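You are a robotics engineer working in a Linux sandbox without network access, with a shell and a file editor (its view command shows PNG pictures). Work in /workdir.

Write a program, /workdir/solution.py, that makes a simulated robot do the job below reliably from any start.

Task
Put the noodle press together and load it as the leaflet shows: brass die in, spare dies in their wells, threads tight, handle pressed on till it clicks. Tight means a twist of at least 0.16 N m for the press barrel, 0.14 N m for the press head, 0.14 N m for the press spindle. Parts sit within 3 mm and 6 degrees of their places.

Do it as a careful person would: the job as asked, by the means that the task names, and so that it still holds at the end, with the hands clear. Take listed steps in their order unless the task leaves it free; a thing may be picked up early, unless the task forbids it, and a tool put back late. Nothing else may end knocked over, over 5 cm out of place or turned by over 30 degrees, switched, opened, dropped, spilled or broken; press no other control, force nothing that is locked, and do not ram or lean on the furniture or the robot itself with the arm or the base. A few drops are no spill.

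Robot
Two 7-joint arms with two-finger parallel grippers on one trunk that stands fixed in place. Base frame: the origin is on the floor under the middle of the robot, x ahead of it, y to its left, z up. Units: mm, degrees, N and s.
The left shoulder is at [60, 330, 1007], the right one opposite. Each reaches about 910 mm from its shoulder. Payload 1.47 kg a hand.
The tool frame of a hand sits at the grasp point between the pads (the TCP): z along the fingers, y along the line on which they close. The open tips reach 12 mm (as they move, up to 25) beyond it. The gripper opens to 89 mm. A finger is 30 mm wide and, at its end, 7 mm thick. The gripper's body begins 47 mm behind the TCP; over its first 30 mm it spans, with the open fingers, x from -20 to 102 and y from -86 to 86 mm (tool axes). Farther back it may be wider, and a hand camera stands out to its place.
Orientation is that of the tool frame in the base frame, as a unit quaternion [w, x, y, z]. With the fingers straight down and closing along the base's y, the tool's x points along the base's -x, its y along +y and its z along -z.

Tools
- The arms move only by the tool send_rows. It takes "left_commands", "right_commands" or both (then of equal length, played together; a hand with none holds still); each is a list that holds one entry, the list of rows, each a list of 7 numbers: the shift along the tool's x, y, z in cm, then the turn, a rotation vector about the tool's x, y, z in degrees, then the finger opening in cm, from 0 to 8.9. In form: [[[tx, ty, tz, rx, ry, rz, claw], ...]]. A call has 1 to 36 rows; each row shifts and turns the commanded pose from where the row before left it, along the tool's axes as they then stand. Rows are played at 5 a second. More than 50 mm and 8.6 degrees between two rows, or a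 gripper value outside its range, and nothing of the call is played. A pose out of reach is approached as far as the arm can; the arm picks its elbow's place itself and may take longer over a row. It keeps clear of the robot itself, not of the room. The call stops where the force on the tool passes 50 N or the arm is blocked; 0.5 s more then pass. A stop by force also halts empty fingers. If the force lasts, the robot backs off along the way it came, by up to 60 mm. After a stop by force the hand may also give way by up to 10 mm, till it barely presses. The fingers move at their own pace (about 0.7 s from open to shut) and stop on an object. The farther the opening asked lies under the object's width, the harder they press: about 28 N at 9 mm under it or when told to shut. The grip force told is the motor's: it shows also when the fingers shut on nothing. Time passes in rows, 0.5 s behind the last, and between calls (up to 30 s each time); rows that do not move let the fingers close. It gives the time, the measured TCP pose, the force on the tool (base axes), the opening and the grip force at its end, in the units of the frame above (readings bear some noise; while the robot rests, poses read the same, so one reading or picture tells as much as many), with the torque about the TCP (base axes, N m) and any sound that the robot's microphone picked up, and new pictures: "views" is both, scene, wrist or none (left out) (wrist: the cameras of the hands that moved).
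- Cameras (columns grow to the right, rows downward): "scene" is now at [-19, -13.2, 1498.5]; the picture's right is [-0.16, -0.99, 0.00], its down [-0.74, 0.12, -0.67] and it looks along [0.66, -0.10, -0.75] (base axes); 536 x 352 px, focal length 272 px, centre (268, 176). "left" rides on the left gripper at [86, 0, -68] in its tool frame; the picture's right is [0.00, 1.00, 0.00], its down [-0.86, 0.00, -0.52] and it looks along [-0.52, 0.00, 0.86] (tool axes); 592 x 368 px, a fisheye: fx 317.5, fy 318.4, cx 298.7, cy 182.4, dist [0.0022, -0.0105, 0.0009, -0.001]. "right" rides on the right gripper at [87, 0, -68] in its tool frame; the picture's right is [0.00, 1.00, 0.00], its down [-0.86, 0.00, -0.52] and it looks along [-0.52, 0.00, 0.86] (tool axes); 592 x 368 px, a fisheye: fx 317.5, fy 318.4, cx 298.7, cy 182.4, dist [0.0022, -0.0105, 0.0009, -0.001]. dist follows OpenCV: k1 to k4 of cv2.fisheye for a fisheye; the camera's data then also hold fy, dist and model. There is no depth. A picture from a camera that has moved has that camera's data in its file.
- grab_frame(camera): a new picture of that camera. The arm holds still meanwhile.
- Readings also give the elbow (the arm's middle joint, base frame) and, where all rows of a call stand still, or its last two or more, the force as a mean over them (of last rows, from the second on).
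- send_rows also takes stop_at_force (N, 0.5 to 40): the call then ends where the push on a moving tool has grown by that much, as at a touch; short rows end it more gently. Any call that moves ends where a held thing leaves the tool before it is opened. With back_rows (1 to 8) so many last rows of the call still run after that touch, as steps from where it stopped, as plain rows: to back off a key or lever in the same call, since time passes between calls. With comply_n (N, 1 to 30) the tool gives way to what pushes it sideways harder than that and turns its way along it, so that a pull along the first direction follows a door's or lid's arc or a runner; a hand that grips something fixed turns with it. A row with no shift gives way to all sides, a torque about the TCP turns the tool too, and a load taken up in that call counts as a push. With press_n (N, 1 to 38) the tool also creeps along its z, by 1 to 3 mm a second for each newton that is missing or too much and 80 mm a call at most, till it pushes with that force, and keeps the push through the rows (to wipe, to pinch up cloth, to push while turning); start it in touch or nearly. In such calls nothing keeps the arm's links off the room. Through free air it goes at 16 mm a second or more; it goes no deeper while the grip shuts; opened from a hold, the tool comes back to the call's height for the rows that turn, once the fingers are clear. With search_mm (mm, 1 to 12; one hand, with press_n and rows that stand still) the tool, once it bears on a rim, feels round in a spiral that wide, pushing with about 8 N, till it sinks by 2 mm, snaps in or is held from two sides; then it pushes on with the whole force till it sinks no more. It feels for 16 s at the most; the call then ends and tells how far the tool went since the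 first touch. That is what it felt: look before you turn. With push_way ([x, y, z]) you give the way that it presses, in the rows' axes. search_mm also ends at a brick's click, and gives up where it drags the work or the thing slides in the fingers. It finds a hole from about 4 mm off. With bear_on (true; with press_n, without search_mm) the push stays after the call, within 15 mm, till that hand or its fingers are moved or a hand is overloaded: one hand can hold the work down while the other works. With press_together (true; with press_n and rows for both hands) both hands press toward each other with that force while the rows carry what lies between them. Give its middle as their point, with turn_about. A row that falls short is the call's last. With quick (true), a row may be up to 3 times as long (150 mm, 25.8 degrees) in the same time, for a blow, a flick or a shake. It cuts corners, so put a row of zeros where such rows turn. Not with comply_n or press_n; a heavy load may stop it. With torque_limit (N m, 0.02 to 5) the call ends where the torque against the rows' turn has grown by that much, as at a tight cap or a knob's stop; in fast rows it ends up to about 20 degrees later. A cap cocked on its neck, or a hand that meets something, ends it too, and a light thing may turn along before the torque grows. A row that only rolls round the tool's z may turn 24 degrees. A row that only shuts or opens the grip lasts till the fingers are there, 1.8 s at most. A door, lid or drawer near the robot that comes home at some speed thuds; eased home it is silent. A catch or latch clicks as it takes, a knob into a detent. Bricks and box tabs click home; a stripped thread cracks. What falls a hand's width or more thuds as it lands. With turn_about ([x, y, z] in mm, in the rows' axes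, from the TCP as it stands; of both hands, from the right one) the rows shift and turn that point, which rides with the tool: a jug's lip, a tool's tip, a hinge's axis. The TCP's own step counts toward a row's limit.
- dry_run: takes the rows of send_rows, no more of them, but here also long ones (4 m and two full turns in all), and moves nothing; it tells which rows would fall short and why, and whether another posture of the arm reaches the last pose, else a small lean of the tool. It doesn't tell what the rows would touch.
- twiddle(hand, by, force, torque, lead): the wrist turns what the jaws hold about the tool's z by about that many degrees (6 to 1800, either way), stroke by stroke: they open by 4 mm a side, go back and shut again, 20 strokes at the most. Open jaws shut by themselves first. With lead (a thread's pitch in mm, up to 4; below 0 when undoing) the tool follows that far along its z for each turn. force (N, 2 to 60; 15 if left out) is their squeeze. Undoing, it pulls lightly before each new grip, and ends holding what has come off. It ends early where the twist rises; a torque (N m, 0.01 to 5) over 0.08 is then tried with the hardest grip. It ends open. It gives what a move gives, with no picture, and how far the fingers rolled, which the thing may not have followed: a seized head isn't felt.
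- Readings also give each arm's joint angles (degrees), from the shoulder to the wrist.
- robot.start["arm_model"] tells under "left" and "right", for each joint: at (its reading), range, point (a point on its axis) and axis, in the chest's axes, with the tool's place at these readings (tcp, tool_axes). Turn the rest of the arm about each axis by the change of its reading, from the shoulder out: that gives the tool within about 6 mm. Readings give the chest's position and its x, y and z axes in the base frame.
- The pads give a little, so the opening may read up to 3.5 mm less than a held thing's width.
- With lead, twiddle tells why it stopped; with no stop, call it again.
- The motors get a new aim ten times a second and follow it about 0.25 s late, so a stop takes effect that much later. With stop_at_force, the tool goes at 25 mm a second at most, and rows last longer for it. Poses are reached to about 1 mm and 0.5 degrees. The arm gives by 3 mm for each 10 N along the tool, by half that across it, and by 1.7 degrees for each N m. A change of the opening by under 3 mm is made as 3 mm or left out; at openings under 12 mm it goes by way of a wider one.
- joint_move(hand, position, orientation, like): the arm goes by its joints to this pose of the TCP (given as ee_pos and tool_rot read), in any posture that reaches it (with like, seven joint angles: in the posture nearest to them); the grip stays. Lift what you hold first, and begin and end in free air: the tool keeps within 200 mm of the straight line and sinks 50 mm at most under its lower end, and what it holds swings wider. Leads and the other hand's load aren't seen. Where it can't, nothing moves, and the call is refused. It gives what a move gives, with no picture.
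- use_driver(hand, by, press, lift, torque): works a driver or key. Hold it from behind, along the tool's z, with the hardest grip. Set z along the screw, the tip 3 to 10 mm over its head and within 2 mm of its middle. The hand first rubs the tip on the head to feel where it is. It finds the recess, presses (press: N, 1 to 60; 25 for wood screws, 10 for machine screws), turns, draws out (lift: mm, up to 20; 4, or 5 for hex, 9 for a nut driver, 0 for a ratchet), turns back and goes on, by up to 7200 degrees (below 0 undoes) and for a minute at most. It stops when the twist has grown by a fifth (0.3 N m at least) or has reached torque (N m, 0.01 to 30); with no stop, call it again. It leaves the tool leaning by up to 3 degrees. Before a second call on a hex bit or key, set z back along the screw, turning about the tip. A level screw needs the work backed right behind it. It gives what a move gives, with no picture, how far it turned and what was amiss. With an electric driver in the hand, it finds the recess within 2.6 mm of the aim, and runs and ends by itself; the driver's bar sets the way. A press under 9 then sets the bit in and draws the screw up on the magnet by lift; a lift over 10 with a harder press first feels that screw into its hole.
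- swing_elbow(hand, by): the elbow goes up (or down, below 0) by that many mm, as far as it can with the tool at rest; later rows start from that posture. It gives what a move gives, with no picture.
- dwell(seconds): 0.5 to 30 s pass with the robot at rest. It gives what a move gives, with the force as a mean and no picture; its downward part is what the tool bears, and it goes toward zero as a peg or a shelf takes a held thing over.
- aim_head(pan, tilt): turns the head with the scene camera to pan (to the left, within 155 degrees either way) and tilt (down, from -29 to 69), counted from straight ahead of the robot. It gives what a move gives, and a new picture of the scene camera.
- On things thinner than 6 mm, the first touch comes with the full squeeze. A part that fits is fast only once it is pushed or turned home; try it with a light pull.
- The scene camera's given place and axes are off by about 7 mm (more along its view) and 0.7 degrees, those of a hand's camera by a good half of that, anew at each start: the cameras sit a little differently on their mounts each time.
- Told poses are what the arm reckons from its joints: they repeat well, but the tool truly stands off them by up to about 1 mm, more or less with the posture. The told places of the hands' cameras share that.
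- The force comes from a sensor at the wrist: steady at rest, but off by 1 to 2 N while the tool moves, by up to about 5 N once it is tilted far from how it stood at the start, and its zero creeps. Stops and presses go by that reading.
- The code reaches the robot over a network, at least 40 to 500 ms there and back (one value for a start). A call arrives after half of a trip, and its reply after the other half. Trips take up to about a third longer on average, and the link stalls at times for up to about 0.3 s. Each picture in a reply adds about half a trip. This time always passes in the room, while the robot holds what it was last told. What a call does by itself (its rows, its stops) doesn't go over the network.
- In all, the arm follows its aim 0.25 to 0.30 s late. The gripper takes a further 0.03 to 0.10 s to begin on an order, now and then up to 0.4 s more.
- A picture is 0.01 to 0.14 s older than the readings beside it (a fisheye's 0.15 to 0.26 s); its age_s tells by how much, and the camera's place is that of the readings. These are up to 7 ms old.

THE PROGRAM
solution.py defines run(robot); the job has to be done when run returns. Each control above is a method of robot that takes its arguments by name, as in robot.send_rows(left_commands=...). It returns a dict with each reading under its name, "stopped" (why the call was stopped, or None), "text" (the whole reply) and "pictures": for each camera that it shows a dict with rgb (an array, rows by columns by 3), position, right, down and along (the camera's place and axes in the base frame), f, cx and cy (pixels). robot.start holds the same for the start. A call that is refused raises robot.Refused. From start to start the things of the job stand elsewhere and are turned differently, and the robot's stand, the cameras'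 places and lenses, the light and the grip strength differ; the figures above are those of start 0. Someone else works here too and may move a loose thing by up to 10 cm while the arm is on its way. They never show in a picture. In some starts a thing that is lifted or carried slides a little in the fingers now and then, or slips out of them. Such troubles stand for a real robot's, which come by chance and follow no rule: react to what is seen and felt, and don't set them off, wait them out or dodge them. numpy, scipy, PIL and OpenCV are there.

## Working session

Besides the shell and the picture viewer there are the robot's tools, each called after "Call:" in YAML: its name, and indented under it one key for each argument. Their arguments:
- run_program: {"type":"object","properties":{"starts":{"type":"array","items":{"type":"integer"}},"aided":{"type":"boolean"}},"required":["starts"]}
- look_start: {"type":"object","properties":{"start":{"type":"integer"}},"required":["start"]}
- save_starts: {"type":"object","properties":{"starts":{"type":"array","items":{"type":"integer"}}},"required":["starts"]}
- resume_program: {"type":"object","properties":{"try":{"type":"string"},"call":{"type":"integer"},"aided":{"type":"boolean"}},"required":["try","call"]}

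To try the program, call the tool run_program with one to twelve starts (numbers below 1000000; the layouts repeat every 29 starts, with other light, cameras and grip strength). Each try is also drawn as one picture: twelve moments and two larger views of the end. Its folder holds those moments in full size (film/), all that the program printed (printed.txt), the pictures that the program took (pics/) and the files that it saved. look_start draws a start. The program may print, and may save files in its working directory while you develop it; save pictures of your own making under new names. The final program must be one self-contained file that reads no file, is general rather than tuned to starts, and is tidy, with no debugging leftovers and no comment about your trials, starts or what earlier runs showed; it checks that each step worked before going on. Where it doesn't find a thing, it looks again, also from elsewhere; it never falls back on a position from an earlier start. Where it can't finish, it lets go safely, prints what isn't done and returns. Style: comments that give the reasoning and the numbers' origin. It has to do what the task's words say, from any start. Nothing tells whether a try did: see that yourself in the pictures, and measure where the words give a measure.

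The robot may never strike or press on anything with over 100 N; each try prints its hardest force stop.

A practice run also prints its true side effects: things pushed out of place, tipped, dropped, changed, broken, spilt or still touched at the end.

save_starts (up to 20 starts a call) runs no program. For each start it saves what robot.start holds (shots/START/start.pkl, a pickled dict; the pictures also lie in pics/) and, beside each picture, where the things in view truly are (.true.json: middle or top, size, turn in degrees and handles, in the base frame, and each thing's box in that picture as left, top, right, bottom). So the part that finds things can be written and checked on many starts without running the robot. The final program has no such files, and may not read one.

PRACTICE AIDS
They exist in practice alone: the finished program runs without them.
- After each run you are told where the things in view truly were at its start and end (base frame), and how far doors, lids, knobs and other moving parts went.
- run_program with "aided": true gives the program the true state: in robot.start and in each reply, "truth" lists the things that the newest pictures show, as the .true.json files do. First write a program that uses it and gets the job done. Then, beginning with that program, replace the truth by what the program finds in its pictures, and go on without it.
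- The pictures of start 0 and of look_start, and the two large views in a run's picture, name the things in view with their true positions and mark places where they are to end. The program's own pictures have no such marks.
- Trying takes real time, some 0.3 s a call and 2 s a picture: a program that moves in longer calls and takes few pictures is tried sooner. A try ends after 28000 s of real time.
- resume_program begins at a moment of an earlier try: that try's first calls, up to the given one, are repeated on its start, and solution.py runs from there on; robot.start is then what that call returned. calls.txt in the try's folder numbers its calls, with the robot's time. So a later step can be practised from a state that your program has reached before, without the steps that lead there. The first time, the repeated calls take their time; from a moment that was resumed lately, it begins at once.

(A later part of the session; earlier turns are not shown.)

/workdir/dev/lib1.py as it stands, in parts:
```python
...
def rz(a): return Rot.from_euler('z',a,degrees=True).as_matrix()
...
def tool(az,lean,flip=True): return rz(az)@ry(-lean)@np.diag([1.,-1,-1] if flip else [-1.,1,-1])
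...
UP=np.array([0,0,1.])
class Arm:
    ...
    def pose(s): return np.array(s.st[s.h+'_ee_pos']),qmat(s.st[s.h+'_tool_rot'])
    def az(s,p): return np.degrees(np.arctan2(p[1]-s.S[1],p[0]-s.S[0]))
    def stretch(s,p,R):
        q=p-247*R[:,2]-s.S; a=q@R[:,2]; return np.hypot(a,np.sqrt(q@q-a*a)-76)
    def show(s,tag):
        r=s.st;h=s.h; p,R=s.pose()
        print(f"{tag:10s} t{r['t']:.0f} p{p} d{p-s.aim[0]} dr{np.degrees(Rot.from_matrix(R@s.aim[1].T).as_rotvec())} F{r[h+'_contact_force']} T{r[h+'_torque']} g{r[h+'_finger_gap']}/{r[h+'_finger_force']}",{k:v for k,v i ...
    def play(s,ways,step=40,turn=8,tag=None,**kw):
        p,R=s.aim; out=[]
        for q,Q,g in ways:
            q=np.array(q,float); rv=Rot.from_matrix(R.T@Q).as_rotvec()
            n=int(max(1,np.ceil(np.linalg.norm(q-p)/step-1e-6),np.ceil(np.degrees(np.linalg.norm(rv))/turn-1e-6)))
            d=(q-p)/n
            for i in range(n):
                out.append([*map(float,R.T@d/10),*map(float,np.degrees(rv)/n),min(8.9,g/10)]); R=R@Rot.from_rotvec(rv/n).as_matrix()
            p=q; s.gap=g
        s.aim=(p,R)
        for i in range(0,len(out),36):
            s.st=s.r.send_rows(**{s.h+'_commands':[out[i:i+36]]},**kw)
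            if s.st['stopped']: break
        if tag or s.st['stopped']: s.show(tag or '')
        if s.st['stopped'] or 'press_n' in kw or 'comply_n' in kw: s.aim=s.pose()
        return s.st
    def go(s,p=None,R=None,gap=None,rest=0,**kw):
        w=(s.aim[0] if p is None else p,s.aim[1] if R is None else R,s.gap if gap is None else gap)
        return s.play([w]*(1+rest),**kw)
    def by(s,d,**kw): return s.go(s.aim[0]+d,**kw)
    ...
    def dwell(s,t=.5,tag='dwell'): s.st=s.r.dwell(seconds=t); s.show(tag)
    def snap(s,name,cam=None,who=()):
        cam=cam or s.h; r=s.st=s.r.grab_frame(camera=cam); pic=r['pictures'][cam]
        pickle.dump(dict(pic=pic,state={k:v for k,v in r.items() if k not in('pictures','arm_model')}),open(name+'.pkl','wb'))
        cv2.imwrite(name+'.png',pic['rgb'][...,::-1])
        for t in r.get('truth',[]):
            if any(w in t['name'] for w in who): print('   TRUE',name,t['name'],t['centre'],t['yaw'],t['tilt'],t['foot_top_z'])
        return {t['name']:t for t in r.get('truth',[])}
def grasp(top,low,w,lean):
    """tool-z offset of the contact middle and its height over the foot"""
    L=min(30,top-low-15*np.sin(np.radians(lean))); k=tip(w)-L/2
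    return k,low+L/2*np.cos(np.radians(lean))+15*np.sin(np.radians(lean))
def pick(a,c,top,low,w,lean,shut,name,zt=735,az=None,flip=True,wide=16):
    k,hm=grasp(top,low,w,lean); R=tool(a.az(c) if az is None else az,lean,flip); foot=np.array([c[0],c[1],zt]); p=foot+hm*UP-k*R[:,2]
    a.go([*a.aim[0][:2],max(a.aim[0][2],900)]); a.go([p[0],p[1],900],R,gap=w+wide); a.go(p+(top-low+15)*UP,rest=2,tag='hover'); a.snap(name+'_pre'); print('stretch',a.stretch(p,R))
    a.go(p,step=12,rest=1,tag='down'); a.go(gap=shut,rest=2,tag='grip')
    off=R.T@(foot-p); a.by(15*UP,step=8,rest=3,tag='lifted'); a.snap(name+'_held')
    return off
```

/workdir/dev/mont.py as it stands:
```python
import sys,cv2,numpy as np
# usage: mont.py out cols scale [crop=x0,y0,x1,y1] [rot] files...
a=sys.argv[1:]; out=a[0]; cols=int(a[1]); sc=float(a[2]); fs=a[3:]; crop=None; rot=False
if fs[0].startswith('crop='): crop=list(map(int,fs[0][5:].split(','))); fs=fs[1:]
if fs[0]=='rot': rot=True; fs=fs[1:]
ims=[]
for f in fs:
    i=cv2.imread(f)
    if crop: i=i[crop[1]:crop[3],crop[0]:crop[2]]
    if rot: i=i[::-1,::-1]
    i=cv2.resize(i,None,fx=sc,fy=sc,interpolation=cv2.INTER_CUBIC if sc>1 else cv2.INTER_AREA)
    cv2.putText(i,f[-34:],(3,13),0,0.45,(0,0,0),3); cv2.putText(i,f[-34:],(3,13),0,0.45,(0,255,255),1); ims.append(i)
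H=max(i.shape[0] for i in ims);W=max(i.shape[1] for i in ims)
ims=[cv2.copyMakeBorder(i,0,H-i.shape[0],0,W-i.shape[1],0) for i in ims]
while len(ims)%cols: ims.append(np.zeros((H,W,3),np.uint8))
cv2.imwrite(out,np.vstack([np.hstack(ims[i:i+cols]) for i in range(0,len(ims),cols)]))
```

```bash
cd /workdir/runs/007_start24; cut -c1-260 printed.txt
```

```text
jm         t4 p[579.7 330.6 929.9] d[-0.3  0.6 -0.1] dr[-0.02 -0.1   0.23] F[0.1, -0.2, -0.2] T[0.03, 0.01, 0.02] g88.8/0.0 
[1.1, 4.9, -1.2, 120.4, 0.1, 44.6, 0.0]
jm         t8 p[ 579.9 -400.2  929.4] d[-0.1 -0.2 -0.6] dr[ 0.   -0.    0.06] F[-0.1, 0.0, 0.4] T[0.0, 0.0, 0.01] g88.8/0.0 
[-4.9, 5.9, -2.8, 119.2, 0.3, 44.9, 0.1]
hover      t12 p[549.8  73.3 793. ] d[ 0.1   0.09 -0.46] dr[0.12 0.18 0.07] F[0.5, -0.2, -0.1] T[0.02, 0.06, 0.01] g62.0/0.2 
stretch 443.3601214356335
down       t14 p[550.2  73.  766.3] d[ 0.5  -0.21 -0.16] dr[0.09 0.07 0.08] F[0.2, -0.1, 0.1] T[0.01, 0.02, 0.0] g62.0/0.0 
grip       t15 p[550.2  73.  766.4] d[ 0.5  -0.21 -0.06] dr[-0.02  0.09  0.07] F[0.3, -0.2, 0.1] T[0.0, 0.06, -0.01] g45.6/27.0 
lifted     t16 p[550.   73.3 781.4] d[ 0.3   0.09 -0.06] dr[0.01 0.2  0.07] F[0.4, -0.3, -2.7] T[0.03, 0.05, 0.01] g45.6/27.5 
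over       t21 p[667.9 -45.8 832.2] d[ 0.11 -0.16 -0.26] dr[ 0.18 -0.15  0.32] F[0.4, 0.0, -1.9] T[0.0, 0.06, 0.0] g45.6/27.9 
   TRUE brass_over brass die [669.0, -47.0, 810.0] -126.0 0 [801.0, 819.0]
seat       t25 p[668.4 -45.6 819.6] d[0.61 0.04 4.14] dr[ 0.29 -0.19  0.32] F[0.4, 0.2, -1.2] T[0.04, 0.06, 0.01] g45.6/27.4 {'stopped': "stopped in row 17 (left hand): the force on the tool changed by as much as was asked; the commanded pose now lies on the r
foot z [ 0.61  0.04 53.14]
   TRUE brass_in brass die [670.0, -47.0, 797.0] -126.0 0 [788.0, 806.0]
   TRUE brass_done noodle press stand [670.0, -47.0, 765.0] -91.0 0 [735.0, 795.0]
   TRUE brass_done brass die [670.0, -47.0, 796.0] -127.0 0 [787.0, 805.0]
hover      t32 p[861.8 251.5 863.8] d[ 1.74 -0.79 -2.48] dr[-0.41  0.15 -0.53] F[0.5, -0.3, 0.1] T[0.03, 0.06, 0.02] g72.0/0.0 
stretch 630.5580873951246
down       t34 p[861.4 251.4 811.3] d[ 1.34 -0.89 -1.98] dr[-0.41  0.15 -0.53] F[0.5, -0.2, 0.1] T[0.01, 0.06, 0.02] g72.0/0.0 
grip       t35 p[861.1 250.7 810.8] d[ 1.04 -1.59 -2.48] dr[-0.29  0.26 -0.51] F[0.2, 0.3, -0.2] T[0.0, 0.04, 0.01] g53.6/27.6 
lifted     t37 p[861.6 251.1 825.6] d[ 1.54 -1.19 -2.68] dr[-0.29  0.26 -0.51] F[0.2, -0.2, -1.6] T[0.01, 0.01, 0.01] g53.6/27.5 
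over       t42 p[666.7 -47.1 886.4] d[-0.37  0.33 -0.88] dr[-0.28  0.33 -0.24] F[0.0, -0.1, -1.5] T[-0.01, -0.02, -0.01] g53.6/28.4 
   TRUE barrel_over press barrel [668.0, -47.0, 856.0] -97.0 0 [811.0, 901.0]
seat       t46 p[668.3 -46.7 869.4] d[1.23 0.73 7.12] dr[-0.28  0.33 -0.24] F[1.1, 1.1, -1.1] T[0.03, 0.07, -0.02] g52.8/26.0 {'stopped': "stopped in row 20 (left hand): the force on the tool changed by as much as was asked; the commanded pose now lies on the 
foot z [ 1.23  0.73 56.12]
   TRUE barrel_in press barrel [670.0, -47.0, 838.0] -93.0 0 [793.0, 883.0]
press      t48 p[668.3 -46.7 869.4] d[0.  0.  1.5] dr[0. 0. 0.] F[2.1, 1.6, 0.3] T[0.08, 0.1, -0.01] g52.8/26.7 
turn0      t50 p[668.3 -45.1 868.9] d[-0.59  0.58  1.3 ] dr[-0.22 -0.24 -0.08] F[3.6, 2.5, 1.1] T[-0.03, 0.15, 0.05] g52.8/26.8 
turn0      t53 p[669.9 -44.3 868.4] d[-0.1   0.97  1.1 ] dr[-0.06 -0.03  0.07] F[3.6, 2.6, -0.2] T[0.02, 0.11, 0.04] g52.8/27.0 
dwell      t54 p[669.9 -44.3 868.4] d[-0.1   0.97  1.1 ] dr[-0.06 -0.03  0.07] F[3.8, 2.4, -0.3] T[0.05, 0.11, 0.04] g52.8/26.6 
   TRUE barrel_t0 noodle press stand [670.0, -47.0, 765.0] -91.0 0 [735.0, 795.0]
   TRUE barrel_t0 press barrel [670.0, -47.0, 838.0] -173.0 0 [793.0, 883.0]
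open       t56 p[669.9 -44.4 868.4] d[-0.1   0.87  1.1 ] dr[-0.14 -0.   -0.11] F[0.3, -0.1, 0.0] T[0.02, 0.04, 0.01] g65.6/0.1 
shut       t60 p[666.5 -47.  867.4] d[-1.8  -0.28  0.1 ] dr[-0.01 -0.02 -0.15] F[0.1, -0.2, -0.3] T[0.01, -0.01, 0.02] g54.0/27.9 
turn1      t63 p[667.2 -44.5 867. ] d[-1.67  1.19 -0.  ] dr[ 0.04 -0.03 -0.06] F[-0.3, 4.1, 0.1] T[-0.07, 0.04, 0.07] g54.0/27.6 
turn1      t66 p[669.1 -42.9 866.7] d[-0.88  2.37 -0.  ] dr[ 0.18  0.03 -0.18] F[2.1, 3.7, 0.1] T[0.18, -0.01, 0.06] g54.0/28.2 
dwell      t66 p[669.1 -42.8 866.7] d[-0.88  2.47 -0.  ] dr[ 0.18  0.03 -0.18] F[2.3, 3.7, -0.1] T[0.15, 0.0, 0.05] g54.0/27.6 
   TRUE barrel_t1 noodle press stand [670.0, -47.0, 765.0] -91.0 0 [735.0, 795.0]
   TRUE barrel_t1 press barrel [670.0, -47.0, 837.0] 107.0 0 [792.0, 882.0]
open       t69 p[669.  -43.  866.7] d[-0.98  2.27 -0.  ] dr[ 0.18 -0.   -0.34] F[0.4, -0.1, 0.2] T[0.02, 0.05, 0.01] g66.4/0.1 
shut       t73 p[665.6 -47.3 867.8] d[-2.7  -0.58  1.1 ] dr[ 0.14 -0.13 -0.24] F[0.3, 0.2, 0.0] T[-0.06, 0.03, -0.01] g53.2/27.8 
turn2      t76 p[666.5 -44.1 867.3] d[-2.37  1.59  0.9 ] dr[ 0.29  0.02 -0.02] F[-1.1, 2.7, 0.2] T[0.21, -0.05, 0.07] g53.2/27.2 
turn2      t79 p[669.  -42.2 867. ] d[-0.98  3.07  0.9 ] dr[ 0.14 -0.25 -0.29] F[1.4, 3.5, 0.1] T[0.16, -0.03, 0.05] g53.2/26.9 
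dwell      t80 p[669.  -42.2 867. ] d[-0.98  3.07  0.9 ] dr[ 0.14 -0.25 -0.29] F[1.8, 3.4, 0.1] T[0.18, 0.01, 0.04] g53.2/27.5 
   TRUE barrel_t2 noodle press stand [670.0, -47.0, 765.0] -91.0 0 [735.0, 795.0]
   TRUE barrel_t2 press barrel [670.0, -47.0, 836.0] 27.0 0 [791.0, 881.0]
open       t81 p[667.3 -45.1 868. ] d[-2.68  0.17  1.9 ] dr[ 0.14 -0.25 -0.29] F[0.3, 0.0, 0.3] T[0.02, 0.06, 0.0] g66.0/0.0 
shut       t85 p[666.1 -47.1 868. ] d[-2.2  -0.38  1.9 ] dr[ 0.07 -0.13 -0.49] F[0.1, 0.0, 0.0] T[0.0, 0.02, 0.0] g54.0/27.5 
turn3      t88 p[666.6 -44.1 867.6] d[-2.27  1.59  1.8 ] dr[ 0.13 -0.08 -0.52] F[-0.8, 4.2, -0.1] T[-0.03, 0.04, 0.03] g54.0/27.9 
turn3      t90 p[668.9 -42.4 867.3] d[-1.08  2.87  1.8 ] dr[ 0.2  -0.13 -0.15] F[3.8, 3.3, 0.1] T[0.02, 0.16, 0.05] g54.0/27.8 
dwell      t91 p[668.9 -42.4 867.3] d[-1.08  2.87  1.8 ] dr[ 0.2  -0.13 -0.15] F[3.6, 3.4, 0.2] T[0.04, 0.13, 0.05] g54.0/28.0 
   TRUE barrel_t3 noodle press stand [670.0, -47.0, 765.0] -91.0 0 [735.0, 795.0]
   TRUE barrel_t3 press barrel [670.0, -47.0, 836.0] -52.0 0 [791.0, 881.0]
open       t93 p[668.9 -42.3 867.2] d[-1.08  2.97  1.7 ] dr[ 0.12 -0.09 -0.32] F[0.3, 0.2, 0.4] T[0.0, 0.05, 0.0] g66.4/0.1 
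shut       t98 p[666.1 -47.  868.3] d[-2.2  -0.28  2.8 ] dr[ 0.08  0.12 -0.6 ] F[0.3, 0.3, 2.5] T[0.01, 0.06, 0.0] g53.6/27.7 
turn4      t100 p[666.7 -44.1 867.6] d[-2.17  1.59  2.4 ] dr[ 0.05  0.06 -0.55] F[-0.1, 4.4, 0.2] T[-0.07, 0.06, 0.07] g53.6/28.4 
turn4      t103 p[668.9 -42.4 867.3] d[-1.08  2.87  2.4 ] dr[ 0.37 -0.17 -0.45] F[3.6, 3.9, -0.4] T[0.08, -0.04, 0.06] g53.6/27.3 
dwell      t104 p[668.9 -42.4 867.3] d[-1.08  2.87  2.4 ] dr[ 0.37 -0.17 -0.45] F[3.8, 4.1, -0.2] T[0.08, -0.06, 0.04] g53.6/27.8 
   TRUE barrel_t4 noodle press stand [670.0, -47.0, 765.0] -91.0 0 [735.0, 795.0]
   TRUE barrel_t4 press barrel [670.0, -47.0, 835.0] -132.0 0 [790.0, 880.0]
open       t106 p[668.9 -42.3 867.3] d[-1.08  2.97  2.4 ] dr[ 0.39 -0.18 -0.54] F[0.1, 0.2, 0.0] T[-0.04, 0.02, 0.01] g66.0/0.1 
shut       t111 p[665.3 -47.  868. ] d[-3.   -0.28  3.1 ] dr[ 0.09 -0.02 -0.6 ] F[0.2, 0.1, 0.1] T[-0.02, 0.02, -0.01] g53.6/28.1 
turn5      t113 p[665.9 -43.5 867.4] d[-2.97  2.19  2.8 ] dr[ 0.07  0.05 -0.66] F[-0.6, 4.5, 0.3] T[-0.1, 0.08, 0.05] g53.6/27.8 
turn5      t116 p[668.7 -41.6 866.9] d[-1.28  3.67  2.6 ] dr[ 0.27  0.04 -0.6 ] F[3.3, 4.4, -0.1] T[0.0, 0.14, 0.07] g53.6/27.2 
dwell      t117 p[668.7 -41.6 866.9] d[-1.28  3.67  2.6 ] dr[ 0.29  0.02 -0.69] F[3.3, 4.4, 0.1] T[0.04, 0.13, 0.06] g53.6/28.1 
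   TRUE barrel_t5 noodle press stand [670.0, -47.0, 765.0] -91.0 0 [735.0, 795.0]
   TRUE barrel_t5 press barrel [670.0, -47.0, 834.0] 148.0 0 [789.0, 879.0]
open       t119 p[668.7 -41.6 866.9] d[-1.28  3.67  2.6 ] dr[ 0.28  0.   -0.75] F[0.4, 0.1, 0.0] T[-0.02, 0.06, 0.0] g66.0/0.0 
shut       t124 p[665.1 -47.3 867.3] d[-3.2  -0.58  3.  ] dr[ 0.26  0.13 -0.91] F[0.4, 0.0, -0.2] T[-0.02, 0.04, 0.0] g53.6/27.9 
turn6      t127 p[665.8 -43.5 866.9] d[-3.07  2.19  2.9 ] dr[ 0.34  0.1  -0.72] F[-0.9, 5.2, 0.1] T[0.25, -0.03, 0.05] g53.6/27.6 
turn6      t129 p[668.5 -41.6 866.6] d[-1.48  3.67  2.9 ] dr[ 0.39 -0.08 -0.83] F[2.5, 5.1, 0.2] T[0.21, -0.12, 0.04] g53.6/28.1 
dwell      t130 p[668.5 -41.6 866.6] d[-1.48  3.67  2.9 ] dr[ 0.39 -0.08 -0.83] F[2.5, 4.9, 0.0] T[0.21, -0.13, 0.04] g53.6/27.4 
   TRUE barrel_t6 noodle press stand [670.0, -47.0, 765.0] -91.0 0 [735.0, 795.0]
   TRUE barrel_t6 press barrel [670.0, -47.0, 834.0] 68.0 0 [789.0, 879.0]
open       t133 p[668.5 -41.6 866.6] d[-1.48  3.67  2.9 ] dr[ 0.3  -0.04 -1.  ] F[0.2, 0.2, -0.2] T[-0.05, 0.04, 0.01] g66.0/0.1 
shut       t137 p[664.9 -47.2 867.6] d[-3.4  -0.48  3.9 ] dr[ 0.22  0.35 -0.8 ] F[0.2, -0.2, -0.1] T[0.01, 0.02, 0.0] g53.6/27.5 
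turn7      t140 p[665.8 -43.7 867.3] d[-3.07  1.99  3.9 ] dr[ 0.29  0.23 -0.86] F[-0.5, 4.8, -0.2] T[0.2, -0.02, 0.07] g53.6/27.5 
turn7      t142 p[668.7 -41.2 866.7] d[-1.28  4.07  3.6 ] dr[ 0.25  0.05 -0.51] F[3.6, 4.4, 0.2] T[0.14, 0.1, 0.03] g53.6/27.1 
dwell      t143 p[668.7 -41.1 866.7] d[-1.28  4.17  3.6 ] dr[ 0.25  0.05 -0.51] F[3.7, 4.3, -0.1] T[0.11, 0.11, 0.05] g53.6/27.6 
   TRUE barrel_t7 noodle press stand [670.0, -47.0, 765.0] -91.0 0 [735.0, 795.0]
   TRUE barrel_t7 press barrel [670.0, -47.0, 833.0] -12.0 0 [788.0, 878.0]
open       t145 p[668.8 -41.1 866.7] d[-1.18  4.17  3.6 ] dr[ 0.27  0.04 -0.6 ] F[0.6, 0.1, -0.1] T[-0.03, 0.11, -0.02] g66.0/0.1 
shut       t151 p[665.7 -46.9 866.9] d[-2.6  -0.18  3.8 ] dr[ 0.06  0.23 -1.07] F[3.0, -1.3, -0.1] T[0.01, 0.05, -0.01] g54.0/28.1 
turn8      t154 p[666.4 -43.9 866.4] d[-2.47  1.79  3.6 ] dr[ 0.18  0.26 -0.89] F[2.4, 5.1, -0.3] T[-0.08, 0.05, 0.05] g54.0/28.0 
turn8      t156 p[668.4 -42.  866.2] d[-1.58  3.27  3.7 ] dr[0.35 0.1  5.8 ] F[3.0, 2.1, 0.0] T[-0.04, 0.22, -0.27] g54.0/28.2 {'stopped': 'stopped in row 9 (left hand): the torque grew by the amount asked; the commanded pose is now the measured one'}
dwell      t157 p[668.4 -42.  866.2] d[0. 0. 0.] dr[0. 0. 0.] F[2.3, 2.3, 0.0] T[0.03, 0.16, -0.25] g54.0/27.7 
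   TRUE barrel_t8 noodle press stand [670.0, -47.0, 765.0] -91.0 0 [735.0, 795.0]
   TRUE barrel_t8 press barrel [670.0, -47.0, 832.0] -85.0 0 [787.0, 877.0]
   TRUE barrel_done noodle press stand [670.0, -47.0, 765.0] -91.0 0 [735.0, 795.0]
   TRUE barrel_done press barrel [670.0, -47.0, 832.0] -85.0 0 [787.0, 877.0]
```

```bash
cd /workdir/runs/007_start24; tail -14 calls.txt; cd ../../dev; cat > ex5.py <<'E'
def run(robot):
    a=Arm(robot,'left'); a.gap=0; st=np.array([670.3,-46.6,735])
    def arc(deg,gap,dz=0,per=8):
        n=int(np.ceil(abs(deg)/per)); p,R=a.aim
        return [(st+rz(deg*i/n)@(p-st)+dz*i/n*UP,rz(deg*i/n)@R,gap) for i in range(1,n+1)]
    a.show('start')
    a.play(arc(-60,0,-.5,per=4),tag='60')
    for k in range(40):
        a.play(arc(-1,0)+[arc(-1,0)[-1]]*3,tag=f's{k}')
        if k%5==0: a.snap('x','scene',who=['barrel','stand'])
    a.go(gap=70,rest=1); a.by(100*UP,rest=2); a.snap('x',who=['barrel','stand'])
    b=Arm(robot,'right'); b.show('r0')
    for row in ([0.004,0,0,0,0,0],[0,0,0,0,0,0.04],[0.014,0,0,0,0,0],[0,0,0,0,0,0.14]):
        b.st=robot.send_rows(right_commands=[[row+[8.9]]*36]); b.show(str(row)); b.aim=b.pose()
    b.go(R=tool(0,20),rest=1,tag='r1')
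    st=b.aim[0]+[3,1,0]; a=b
    for k in range(5):
        a.play(arc(-80,89,per=4)); a.play(arc(80,89),tag='free')
E
cat lib1.py ex5.py > ../solution.py;  python3 mont.py /tmp/m.png 3 1.0 rot ../runs/007_start24/{brass_pre,brass_held,brass_over,brass_in,brass_done,barrel_pre,barrel_held,barrel_over,barrel_done}.png
```

```text
85 139.5 s send_rows
86 142.1 s send_rows
87 143.1 s dwell
88 143.2 s grab_frame
89 145.0 s send_rows
90 148.7 s send_rows
91 150.9 s send_rows
92 153.5 s send_rows
93 156.1 s send_rows
94 157.2 s dwell
95 157.2 s grab_frame
96 158.5 s send_rows
97 159.9 s send_rows
98 160.1 s grab_frame
```

View /tmp/m.png

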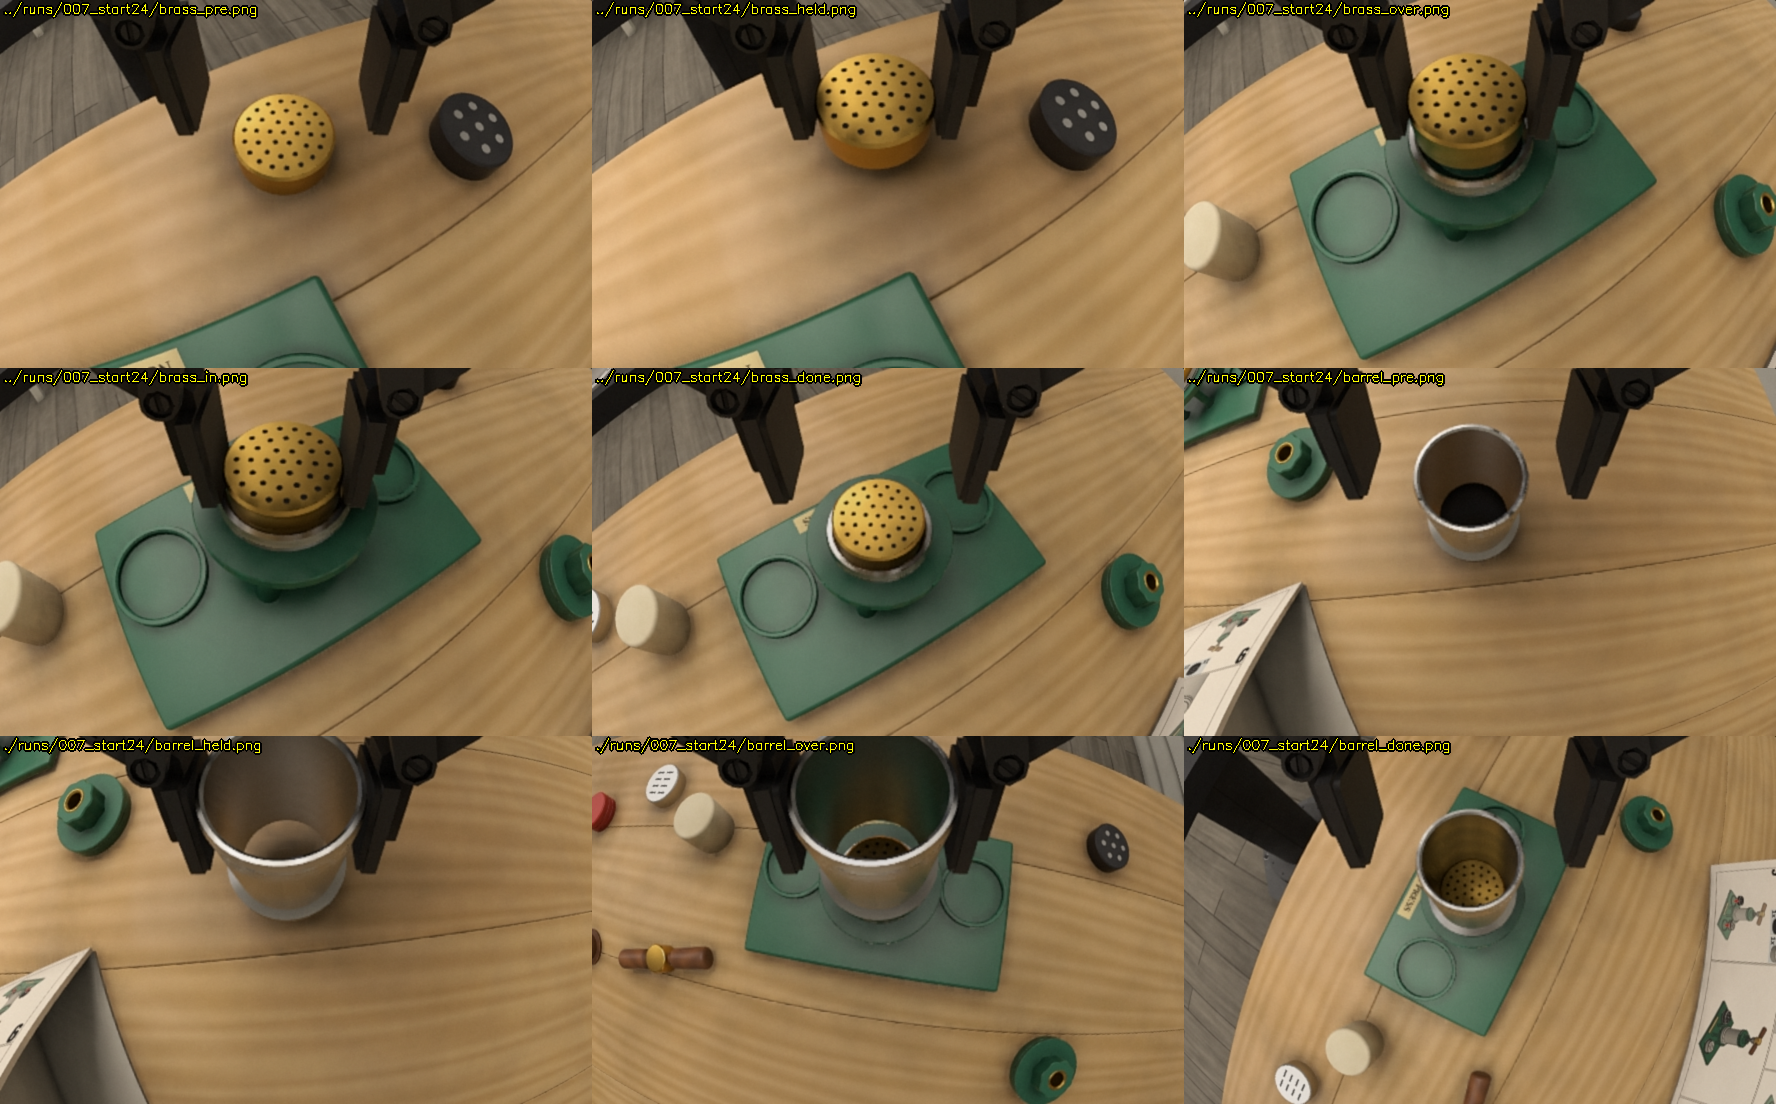

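Call:
resume_program:
  try: "007_start24"
  call: 91
  aided: true

```text
start 24: the program ran to its end; ended at 283 s after 67 calls; force stops 0; side effects: none; picture: runs/008_start24/film.png
truly, at the start (base frame, mm): noodle press stand middle [670.0, -47.0, 765.0], turned -91.0 degrees; brass die middle [552.0, 72.0, 744.0], turned -122.0 degrees; dough roll middle [630.0, -209.0, 757.0], turned -82.0 degrees; press piston middle [608.0, -402.0, 747.0], turned -64.0 degrees; silver die middle [581.0, -291.0, 744.0], turned -94.0 degrees; black die middle [591.0, 163.0, 744.0], turned -88.0 degrees; press barrel middle [863.0, 252.0, 780.0], turned -111.0 degrees; press head middle [800.0, 113.0, 751.0], turned -85.0 degrees; press spindle middle [765.0, -365.0, 773.0], turned -90.0 degrees; press handle middle [753.0, -237.0, 745.0], turned -79.0 degrees
truly, at the end (base frame, mm): noodle press stand middle [670.0, -47.0, 765.0], turned -91.0 degrees; brass die middle [670.0, -47.0, 796.0], turned -126.0 degrees; dough roll middle [630.0, -209.0, 757.0], turned -82.0 degrees; press piston middle [608.0, -402.0, 747.0], turned -64.0 degrees; silver die middle [581.0, -291.0, 744.0], turned -94.0 degrees; black die middle [591.0, 163.0, 744.0], turned -88.0 degrees; press barrel middle [670.0, -47.0, 832.0], turned -93.0 degrees; press head middle [800.0, 113.0, 751.0], turned -85.0 degrees; press spindle middle [765.0, -365.0, 773.0], turned -90.0 degrees; press handle middle [753.0, -237.0, 745.0], turned -79.0 degrees; leaflet middle [1038.0, -68.0, 868.0], turned -77.0 degrees
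/27.2 
s34        t204 p[670.2 -41.9 866.7] d[-0.01 -0.03  0.2 ] dr[-0.02  0.05  1.64] F[2.8, 0.8, -1.0] T[0.0, 0.08, 0.72] g53.6/27.1 
s35        t206 p[670.2 -41.6 866.6] d[-0.09  0.27  0.1 ] dr[-0.02  0.13  1.46] F[3.3, 0.8, -0.5] T[0.0, 0.17, 0.66] g53.6/27.9 
   TRUE x noodle press stand [670.0, -47.0, 765.0] -91.0 0 [735.0, 795.0]
   TRUE x press barrel [670.0, -47.0, 832.0] -93.0 0 [787.0, 877.0]
s36        t207 p[670.2 -41.3 866.7] d[-0.18  0.57  0.2 ] dr[0.09 0.16 1.46] F[3.3, 0.6, -0.4] T[0.04, 0.15, 0.61] g53.6/27.5 
s37        t209 p[670.3 -41.7 866.7] d[-0.16  0.18  0.2 ] dr[0.08 0.03 1.08] F[3.4, 0.6, -0.8] T[-0.02, 0.07, 0.61] g54.0/28.1 
s38        t210 p[670.4 -41.5 866.8] d[-0.14  0.38  0.3 ] dr[0.17 0.04 1.  ] F[2.9, 0.9, -1.4] T[0.0, 0.05, 0.58] g54.0/27.5 
s39        t211 p[670.4 -41.5 866.8] d[-0.22  0.38  0.3 ] dr[0.25 0.01 1.5 ] F[3.9, 0.7, -1.0] T[0.01, 0.14, 0.54] g54.0/28.1 
   TRUE x noodle press stand [670.0, -47.0, 765.0] -91.0 0 [735.0, 795.0]
   TRUE x press barrel [670.0, -47.0, 832.0] -93.0 0 [787.0, 877.0]
r0         t151 p[ 580.1 -400.1  930. ] d[0. 0. 0.] dr[0. 0. 0.] F[0.1, 0.5, 0.0] T[-0.08, 0.0, 0.0] g88.8/0.1 
[0.004, 0, 0, 0, 0, 0] t222 p[ 580. -400.  930.] d[-0.1  0.1  0. ] dr[0. 0. 0.] F[0.3, 0.1, -0.2] T[-0.01, 0.03, 0.02] g88.8/0.1 
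[0, 0, 0, 0, 0, 0.04] t230 p[ 580.  -400.   930.1] d[0.  0.  0.1] dr[ 0.02 -0.01 -1.5 ] F[-0.3, 0.1, -0.5] T[-0.03, -0.06, 0.01] g88.8/0.1 
[0.014, 0, 0, 0, 0, 0] t238 p[ 582.9 -400.5  930. ] d[ 2.9 -0.5 -0.1] dr[0. 0. 0.] F[-0.3, 0.3, -0.2] T[-0.05, -0.06, 0.01] g88.8/0.1 
[0, 0, 0, 0, 0, 0.14] t246 p[ 582.9 -400.8  930.3] d[ 0.  -0.3  0.3] dr[ 1.   -0.13 -5.01] F[-0.4, 0.4, -0.1] T[-0.07, -0.06, 0.01] g88.8/0.0 
r1         t247 p[ 583.5 -401.1  930.6] d[ 0.6 -0.3  0.3] dr[-0.25  0.19  0.07] F[-0.3, 0.2, -0.2] T[-0.04, -0.06, 0.0] g88.8/0.0 
free       t254 p[ 583.6 -400.5  929.7] d[ 0.7  0.3 -0.6] dr[-0.13  0.08  0.09] F[0.0, 0.1, -0.1] T[-0.03, -0.01, 0.01] g88.8/0.1 
free       t261 p[ 583.2 -401.2  928.3] d[ 0.3 -0.4 -2. ] dr[ 0.43 -0.04  0.19] F[-0.5, 0.3, 0.0] T[-0.05, -0.09, 0.0] g88.8/0.0 
free       t269 p[ 582.6 -400.7  927.6] d[-0.3  0.1 -2.7] dr[-0.15 -0.04  0.21] F[-0.6, 0.4, -0.2] T[-0.06, -0.1, 0.0] g88.8/0.1 
free       t276 p[ 583.2 -400.7  927.7] d[ 0.3  0.1 -2.6] dr[ 0.05 -0.17  0.36] F[-0.1, 0.0, 0.2] T[0.0, -0.05, 0.02] g88.8/0.0 
free       t283 p[ 582.4 -401.5  925.8] d[-0.5 -0.7 -4.5] dr[ 0.05 -0.28  0.36] F[-0.1, 0.2, -0.4] T[-0.03, -0.05, 0.01] g88.8/0.0
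```

```bash
cd /workdir/runs/; ls; cut -c1-200 008*/printed.txt | head -48
```

```text
003_start4
004_start0
005_start24
006_start24
007_start24
008_start24
start      t151 p[665.6 -47.1 867. ] d[0. 0. 0.] dr[0. 0. 0.] F[3.0, -1.3, -0.1] T[0.01, 0.05, -0.01] g54.0/27.5 
60         t154 p[667.3 -42.9 866.4] d[-0.22 -0.12 -0.1 ] dr[0.   0.07 0.32] F[4.1, 1.1, -2.3] T[-0.1, 0.02, 0.12] g54.0/27.5 
s0         t156 p[667.3 -42.8 866.4] d[-0.28 -0.07 -0.1 ] dr[0.05 0.09 0.53] F[3.9, 1.7, 0.0] T[-0.08, 0.13, 0.12] g54.0/28.0 
   TRUE x noodle press stand [670.0, -47.0, 765.0] -91.0 0 [735.0, 795.0]
   TRUE x press barrel [670.0, -47.0, 832.0] -73.0 0 [787.0, 877.0]
s1         t157 p[667.4 -42.7 866.4] d[-0.25 -0.02 -0.1 ] dr[0.06 0.07 0.23] F[3.6, 0.8, 0.0] T[-0.03, 0.08, 0.16] g54.0/27.4 
s2         t159 p[667.5 -42.7 866.4] d[-0.22 -0.06 -0.1 ] dr[0.11 0.09 0.44] F[3.8, 1.0, 0.3] T[-0.02, 0.06, 0.17] g54.0/27.2 
s3         t160 p[667.5 -42.7 866.4] d[-0.29 -0.11 -0.1 ] dr[0.1  0.08 0.24] F[4.5, -0.1, 0.2] T[-0.03, 0.03, 0.19] g54.0/28.0 
s4         t162 p[667.6 -42.6 866.4] d[-0.26 -0.05 -0.1 ] dr[0.15 0.1  0.45] F[4.7, -0.1, 0.1] T[-0.05, 0.11, 0.15] g54.0/28.2 
s5         t163 p[667.7 -42.6 866.4] d[-0.23 -0.09 -0.1 ] dr[-0.04  0.06  0.33] F[4.0, -0.4, -0.2] T[-0.02, 0.07, 0.2] g54.0/28.0 
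   TRUE x noodle press stand [670.0, -47.0, 765.0] -91.0 0 [735.0, 795.0]
   TRUE x press barrel [670.0, -47.0, 832.0] -78.0 0 [787.0, 877.0]
s6         t164 p[667.7 -42.5 866.3] d[-0.3  -0.03 -0.2 ] dr[0.01 0.08 0.55] F[4.2, -0.4, -0.1] T[0.01, 0.07, 0.2] g54.0/27.5 
s7         t166 p[667.8 -42.5 866.3] d[-0.28 -0.07 -0.2 ] dr[0.   0.07 0.34] F[4.7, -0.2, -0.3] T[-0.05, 0.08, 0.22] g54.0/27.8 
s8         t167 p[668.  -42.4 866.1] d[-0.15 -0.01 -0.4 ] dr[-0.02 -0.03  0.52] F[4.8, -0.7, 0.2] T[0.05, 0.1, 0.22] g54.0/27.4 
s9         t169 p[668.  -42.4 866.1] d[-0.22 -0.05 -0.4 ] dr[-0.06  0.01  0.56] F[4.4, -0.6, -0.2] T[-0.01, 0.09, 0.24] g54.0/28.1 
s10        t170 p[668.1 -42.4 866.1] d[-0.2  -0.08 -0.4 ] dr[-0.   -0.    0.62] F[4.2, -0.5, 0.0] T[0.03, 0.1, 0.24] g54.0/28.0 
   TRUE x noodle press stand [670.0, -47.0, 765.0] -91.0 0 [735.0, 795.0]
   TRUE x press barrel [670.0, -47.0, 832.0] -82.0 0 [787.0, 877.0]
s11        t172 p[668.2 -42.3 866.1] d[-0.17 -0.02 -0.4 ] dr[-0.01 -0.01  0.42] F[4.6, -0.5, -0.4] T[-0.02, 0.15, 0.26] g54.0/27.8 
s12        t173 p[668.3 -42.3 866.1] d[-0.15 -0.05 -0.4 ] dr[ 0.01 -0.03  0.52] F[4.1, -0.6, -0.4] T[0.01, 0.06, 0.28] g54.0/28.3 
s13        t174 p[668.3 -42.3 866.1] d[-0.22 -0.08 -0.4 ] dr[-0.03  0.01  0.56] F[4.4, -0.5, -0.4] T[-0.02, 0.13, 0.29] g54.0/27.8 
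s14        t176 p[668.4 -42.2 866.1] d[-0.2  -0.01 -0.4 ] dr[-0.03  0.16  0.69] F[4.3, -0.5, -0.3] T[0.01, 0.09, 0.3] g54.0/27.5 
s15        t177 p[668.5 -42.2 866.1] d[-0.18 -0.04 -0.4 ] dr[0.03 0.14 0.75] F[4.5, -1.1, -0.5] T[0.04, 0.1, 0.3] g54.0/27.7 
   TRUE x noodle press stand [670.0, -47.0, 765.0] -91.0 0 [735.0, 795.0]
   TRUE x press barrel [670.0, -47.0, 832.0] -87.0 0 [787.0, 877.0]
s16        t179 p[668.6 -42.2 866. ] d[-0.16 -0.07 -0.5 ] dr[-0.02  0.16  0.74] F[3.9, -0.7, -0.4] T[-0.01, 0.09, 0.31] g54.0/27.7 
s17        t180 p[668.7 -42.1 866. ] d[-0.13  0.01 -0.5 ] dr[-0.06  0.15  0.56] F[4.3, -0.6, -0.5] T[-0.01, 0.12, 0.29] g54.0/27.9 
s18        t182 p[668.7 -42.1 866. ] d[-0.21 -0.02 -0.5 ] dr[-0.03  0.14  0.72] F[4.6, -1.1, -0.7] T[0.04, 0.1, 0.31] g54.0/28.0 
s19        t183 p[668.8 -42.1 866. ] d[-0.19 -0.04 -0.5 ] dr[0.01 0.1  0.72] F[4.6, -0.5, -0.8] T[0.01, 0.14, 0.28] g54.0/27.6 
s20        t184 p[668.9 -42.1 866. ] d[-0.17 -0.06 -0.5 ] dr[-0.03  0.09  0.55] F[4.0, -0.5, -0.6] T[0.05, 0.11, 0.31] g54.0/27.5 
   TRUE x noodle press stand [670.0, -47.0, 765.0] -91.0 0 [735.0, 795.0]
   TRUE x press barrel [670.0, -47.0, 832.0] -92.0 0 [787.0, 877.0]
s21        t186 p[668.9 -42.1 866. ] d[-0.25 -0.08 -0.5 ] dr[0.   0.08 0.71] F[4.0, -0.4, -0.3] T[0.0, 0.09, 0.37] g54.0/27.7 
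s22        t187 p[669.  -41.7 866.2] d[-0.23  0.3  -0.3 ] dr[ 0.04 -0.1   0.83] F[3.8, -0.5, 0.0] T[0.05, 0.1, 0.34] g53.6/27.3 
s23        t189 p[669.  -41.5 866.2] d[-0.31  0.48 -0.3 ] dr[ 0.1  -0.13  0.91] F[3.1, 1.4, 0.0] T[0.03, 0.1, 0.34] g53.6/27.6 
s24        t190 p[669.  -41.5 866.2] d[-0.39  0.46 -0.3 ] dr[ 0.28 -0.17  0.84] F[2.8, 0.9, -0.7] T[0.06, 0.01, 0.3] g53.6/27.2 
s25        t192 p[669.1 -41.7 866.4] d[-0.37  0.25 -0.1 ] dr[ 0.31 -0.39  0.81] F[3.6, 0.9, -0.4] T[0.04, 0.01, 0.27] g53.6/27.2 
   TRUE x noodle press stand [670.0, -47.0, 765.0] -91.0 0 [735.0, 795.0]
   TRUE x press barrel [670.0, -47.0, 832.0] -93.0 0 [787.0, 877.0]
s26        t193 p[669.3 -41.5 866.5] d[-0.25  0.43  0.  ] dr[ 0.16 -0.17  0.59] F[3.6, 1.9, -0.3] T[-0.05, 0.09, 0.2] g53.2/26.4 
s27        t194 p[669.3 -41.7 866.6] d[-0.34  0.22  0.1 ] dr[ 0.19 -0.33  0.87] F[3.4, 1.2, -0.4] T[0.04, 0.04, 0.22] g53.2/26.2 
s28        t196 p[669.4 -41.6 866.7] d[-0.32  0.31  0.2 ] dr[ 0.2  -0.23  0.77] F[3.4, 1.8, -0.2] T[0.08, 0.07, 0.3] g53.2/25.6 
s29        t197 p[669.5 -41.3 866.7] d[-0.3  0.6  0.2] dr[ 0.21 -0.2   1.18] F[2.8, 2.0, -0.1] T[0.0, 0.13, 0.48] g52.8/25.5 
s30        t199 p[669.7 -41.4 866.6] d[-0.18  0.49  0.1 ] dr[ 0.3  -0.11  1.41] F[0.5, 2.8, -0.2] T[-0.01, 0.09, 0.56] g52.8/25.9 
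   TRUE x noodle press stand [670.0, -47.0, 765.0] -91.0 0 [735.0, 795.0]
   TRUE x press barrel [670.0, -47.0, 832.0] -93.0 0 [787.0, 877.0]
s31        t200 p[669.8 -41.  866.6] d[-0.16  0.89  0.1 ] dr[-0.05  0.03  1.63] F[-0.3, 4.0, -0.2] T[-0.05, 0.08, 0.76] g53.2/25.9 
```

```bash
cd /workdir/dev; python3 - <<'E'
s=open('lib1.py').read()
old=s[s.index("            d=(q-p)/n\n"):s.index("        s.aim=(p,R)\n        for i in range(0")]
new='''            p0=p
            for i in range(n):
                d=np.round(R.T@(p0+(q-p0)*(i+1)/n-p)/10,2); t=np.round(np.degrees(Rot.from_matrix(R.T@Q).as_rotvec())/(n-i),2)
                out.append([*map(float,d),*map(float,t),min(8.9,g/10)]); p=p+R@d*10; R=R@Rot.from_rotvec(np.radians(t)).as_matrix()
            s.gap=g
'''
s=s.replace(old,new)
s=s.replace("a.go(p+(top-low+15)*UP,rest=2,tag='hover');","a.aim=a.pose(); a.go(p+(top-low+15)*UP,R,rest=2,tag='hover');")
s+='''
def azim(R): return np.degrees(np.arctan2(R[1,1],R[0,1]))+90
def arc(a,st,deg,gap,dz=0,per=8):
    n=int(np.ceil(abs(deg)/per)); p,R=a.aim
    return [(st+rz(deg*i/n)@(p-st)+dz*i/n*UP,rz(deg*i/n)@R,gap) for i in range(1,n+1)]
def place(a,st,z,off,R,name,who,force=4,over=15,under=4):
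    p=st+z*UP-R@off
    a.go([*a.aim[0][:2],p[2]+50]); a.go(p+50*UP,R,rest=1); a.aim=a.pose(); a.go(p+over*UP,R,rest=2,tag='over'); a.snap(name+'_over',who=who); print('stretch',a.stretch(p,R))
    a.go(p-under*UP,step=1,stop_at_force=force,tag='seat'); print('foot z',(a.pose()[0]+a.pose()[1]@off-st)); a.snap(name+'_in',who=who)
'''
open('lib1.py','w').write(s)
E
cat > ex6.py <<'E'
def run(robot):
    L=Arm(robot,'left'); Rr=Arm(robot,'right'); L.gap=70
    st=np.array([670.3,-46.6,735]); P={'dough':(630,-209),'piston':(608,-402),'head':(800,113),'spindle':(765,-365)}
    L.go([600,300,950],tool(-5,10))
    a=Rr; lean=8; c=P['dough']
    k,hm=grasp(44,24,43,lean); R=tool(a.az(c),lean); foot=np.array([*c,735]); p=foot+hm*UP-k*R[:,2]
    a.go([p[0],p[1],900],R,gap=58); a.aim=a.pose(); a.go(p+35*UP,R,rest=1); a.go(p,step=10,rest=1,tag='down')
    for g in (44,43,42.5,42,41.5,41,40):
        a.go(gap=g,rest=3,tag=f'g{g}'); f=a.st['right_finger_force']
        if f>3: break
        a.go(gap=52,rest=1)
    off=R.T@(foot-p); a.by(15*UP,step=8,rest=3,tag='lifted'); a.snap('dough_held',who=['dough'])
    place(a,st,142-22,off,tool(a.az(st),lean),'dough',['dough'],over=35)
    a.go(gap=58,rest=2,tag='open'); a.by(40*UP,rest=2); a.snap('dough_done',who=['dough'])
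    off=pick(a,P['piston'],24,12,46,lean,0,'piston')
    place(a,st,142-11,off,tool(a.az(st),lean),'piston',['piston'],over=25)
    a.go(gap=58,rest=2,tag='open'); a.by(40*UP,rest=2); a.snap('piston_done',who=['piston','dough'])
    a.go([580,-400,950],tool(-8,10))
    a=L; lean=17
    off=pick(a,P['head'],32,15.5,32,lean,0,'head')
    place(a,st,134,off,tool(a.az(st)+40,lean),'head',['head'],over=22,force=5)
    a.by(-1.5*UP,rest=2,tag='press')
    for k in range(12):
        a.aim=a.pose()
        r=a.play(arc(a,st,-80,0,-.7,per=6),torque_limit=.16,tag=f'turn{k}')
        a.dwell(); a.snap(f'head_t{k}',who=['head','barrel'])
        if r['stopped'] and k>0: break
        a.go(gap=46,rest=1,tag='open'); a.aim=a.pose(); a.play(arc(a,st,(a.az(st)+40-azim(a.aim[1])+180)%360-180,46)); a.go(gap=0,rest=1,tag='shut')
    for k in range(14):
        w=arc(a,st,-3,0); a.play(w+w[-1:]*3,tag=f's{k}')
        if k%3==0: a.snap('x',who=['head','barrel'])
    a.go(gap=60,rest=1); a.by(40*UP,rest=2); a.snap('head_done',who=['head','barrel','stand'])
    L.go([600,300,950],tool(-5,10))
E
cat lib1.py ex6.py > ../solution.py
```

```text
(no output)
```

Call:
resume_program:
  try: "007_start24"
  call: 98
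  aided: true

```text
start 24: the program ran to its end; ended at 373 s after 143 calls; force stops 0; side effects: none; picture: runs/009_start24/film.png
truly, at the start (base frame, mm): noodle press stand middle [670.0, -47.0, 765.0], turned -91.0 degrees; brass die middle [552.0, 72.0, 744.0], turned -122.0 degrees; dough roll middle [630.0, -209.0, 757.0], turned -82.0 degrees; press piston middle [608.0, -402.0, 747.0], turned -64.0 degrees; silver die middle [581.0, -291.0, 744.0], turned -94.0 degrees; black die middle [591.0, 163.0, 744.0], turned -88.0 degrees; press barrel middle [863.0, 252.0, 780.0], turned -111.0 degrees; press head middle [800.0, 113.0, 751.0], turned -85.0 degrees; press spindle middle [765.0, -365.0, 773.0], turned -90.0 degrees; press handle middle [753.0, -237.0, 745.0], turned -79.0 degrees
truly, at the end (base frame, mm): noodle press stand middle [670.0, -47.0, 765.0], turned -91.0 degrees; dough roll middle [630.0, -208.0, 757.0], turned -83.0 degrees; silver die middle [581.0, -291.0, 744.0], turned -94.0 degrees; black die middle [591.0, 163.0, 744.0], turned -88.0 degrees; press barrel middle [670.0, -47.0, 832.0], turned -93.0 degrees; press head middle [670.0, -47.0, 885.0], turned -68.0 degrees; press spindle middle [765.0, -365.0, 773.0], turned -90.0 degrees; press handle middle [753.0, -237.0, 745.0], turned -79.0 degrees
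]
   TRUE x press head [670.0, -47.0, 885.0] -49.0 0 [868.0, 901.0]
s1         t351 p[664.5 -45.8 910.3] d[0.09 0.1  0.1 ] dr[ 0.06 -0.03  0.91] F[0.4, 0.2, -0.2] T[0.01, 0.08, 0.2] g32.8/27.8 
s2         t352 p[664.5 -45.5 910.2] d[0.05 0.1  0.  ] dr[ 0.01 -0.05  1.12] F[0.4, 0.0, -0.1] T[0.01, 0.05, 0.25] g32.8/27.7 
s3         t354 p[664.6 -45.2 910.1] d[ 0.11  0.11 -0.1 ] dr[-0.05  0.14  0.73] F[0.7, -0.1, 0.1] T[0.06, 0.12, 0.26] g32.8/27.7 
   TRUE x press barrel [670.0, -47.0, 832.0] -85.0 0 [787.0, 877.0]
   TRUE x press head [670.0, -47.0, 885.0] -58.0 0 [868.0, 901.0]
s4         t355 p[664.7 -44.9 910.1] d[ 0.15  0.11 -0.1 ] dr[0.03 0.07 0.83] F[0.6, 0.1, 0.0] T[0.01, 0.07, 0.24] g32.8/28.3 
s5         t356 p[664.9 -44.7 910.1] d[ 0.27  0.02 -0.1 ] dr[-0.04  0.03  1.13] F[0.8, 0.0, 0.1] T[0.02, 0.1, 0.28] g32.8/28.2 
s6         t358 p[665.  -44.4 910.1] d[ 0.28  0.04 -0.09] dr[-0.02  0.05  0.84] F[0.7, -0.1, 0.1] T[0.04, 0.12, 0.27] g32.8/27.7 
   TRUE x press barrel [670.0, -47.0, 832.0] -91.0 0 [787.0, 877.0]
   TRUE x press head [670.0, -47.0, 885.0] -66.0 0 [868.0, 901.0]
s7         t359 p[665.3 -44.2 910.1] d[ 0.47 -0.04 -0.09] dr[0.09 0.18 0.91] F[1.4, -1.0, 0.2] T[0.13, 0.11, 0.34] g32.8/28.3 
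s8         t361 p[665.3 -44.1 910. ] d[ 0.35 -0.22 -0.19] dr[-0.    0.11  1.29] F[1.4, -0.7, -0.1] T[-0.02, 0.06, 0.54] g33.2/27.9 
s9         t362 p[665.4 -43.9 910. ] d[ 0.31 -0.29 -0.19] dr[0.08 0.1  1.32] F[0.4, -0.3, -0.1] T[0.01, 0.06, 0.45] g33.6/27.1 
   TRUE x press barrel [670.0, -47.0, 832.0] -93.0 0 [787.0, 877.0]
   TRUE x press head [670.0, -47.0, 885.0] -68.0 0 [868.0, 901.0]
s10        t364 p[665.6 -43.6 910. ] d[ 0.36 -0.25 -0.19] dr[0.06 0.09 1.2 ] F[0.7, -0.2, 0.0] T[0.04, 0.06, 0.41] g33.6/28.1 
s11        t365 p[665.9 -43.3 909.9] d[ 0.5  -0.2  -0.29] dr[0.12 0.06 1.31] F[0.6, -0.4, 0.1] T[0.03, 0.09, 0.34] g34.0/27.4 
s12        t366 p[666.1 -43.1 909.9] d[ 0.52 -0.24 -0.29] dr[0.11 0.01 1.02] F[0.7, 0.0, 0.0] T[0.06, 0.09, 0.3] g34.0/27.8 
   TRUE x press barrel [670.0, -47.0, 832.0] -93.0 0 [787.0, 877.0]
   TRUE x press head [670.0, -47.0, 885.0] -68.0 0 [868.0, 901.0]
s13        t368 p[666.2 -42.8 909.9] d[ 0.44 -0.17 -0.29] dr[ 0.18 -0.08  0.8 ] F[0.5, -0.1, -0.1] T[0.02, 0.09, 0.25] g34.0/28.2 
   TRUE head_done noodle press stand [670.0, -47.0, 765.0] -91.0 0 [735.0, 795.0]
   TRUE head_done press barrel [670.0, -47.0, 832.0] -93.0 0 [787.0, 877.0]
   TRUE head_done press head [670.0, -47.0, 885.0] -68.0 0 [868.0, 901.0]
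```

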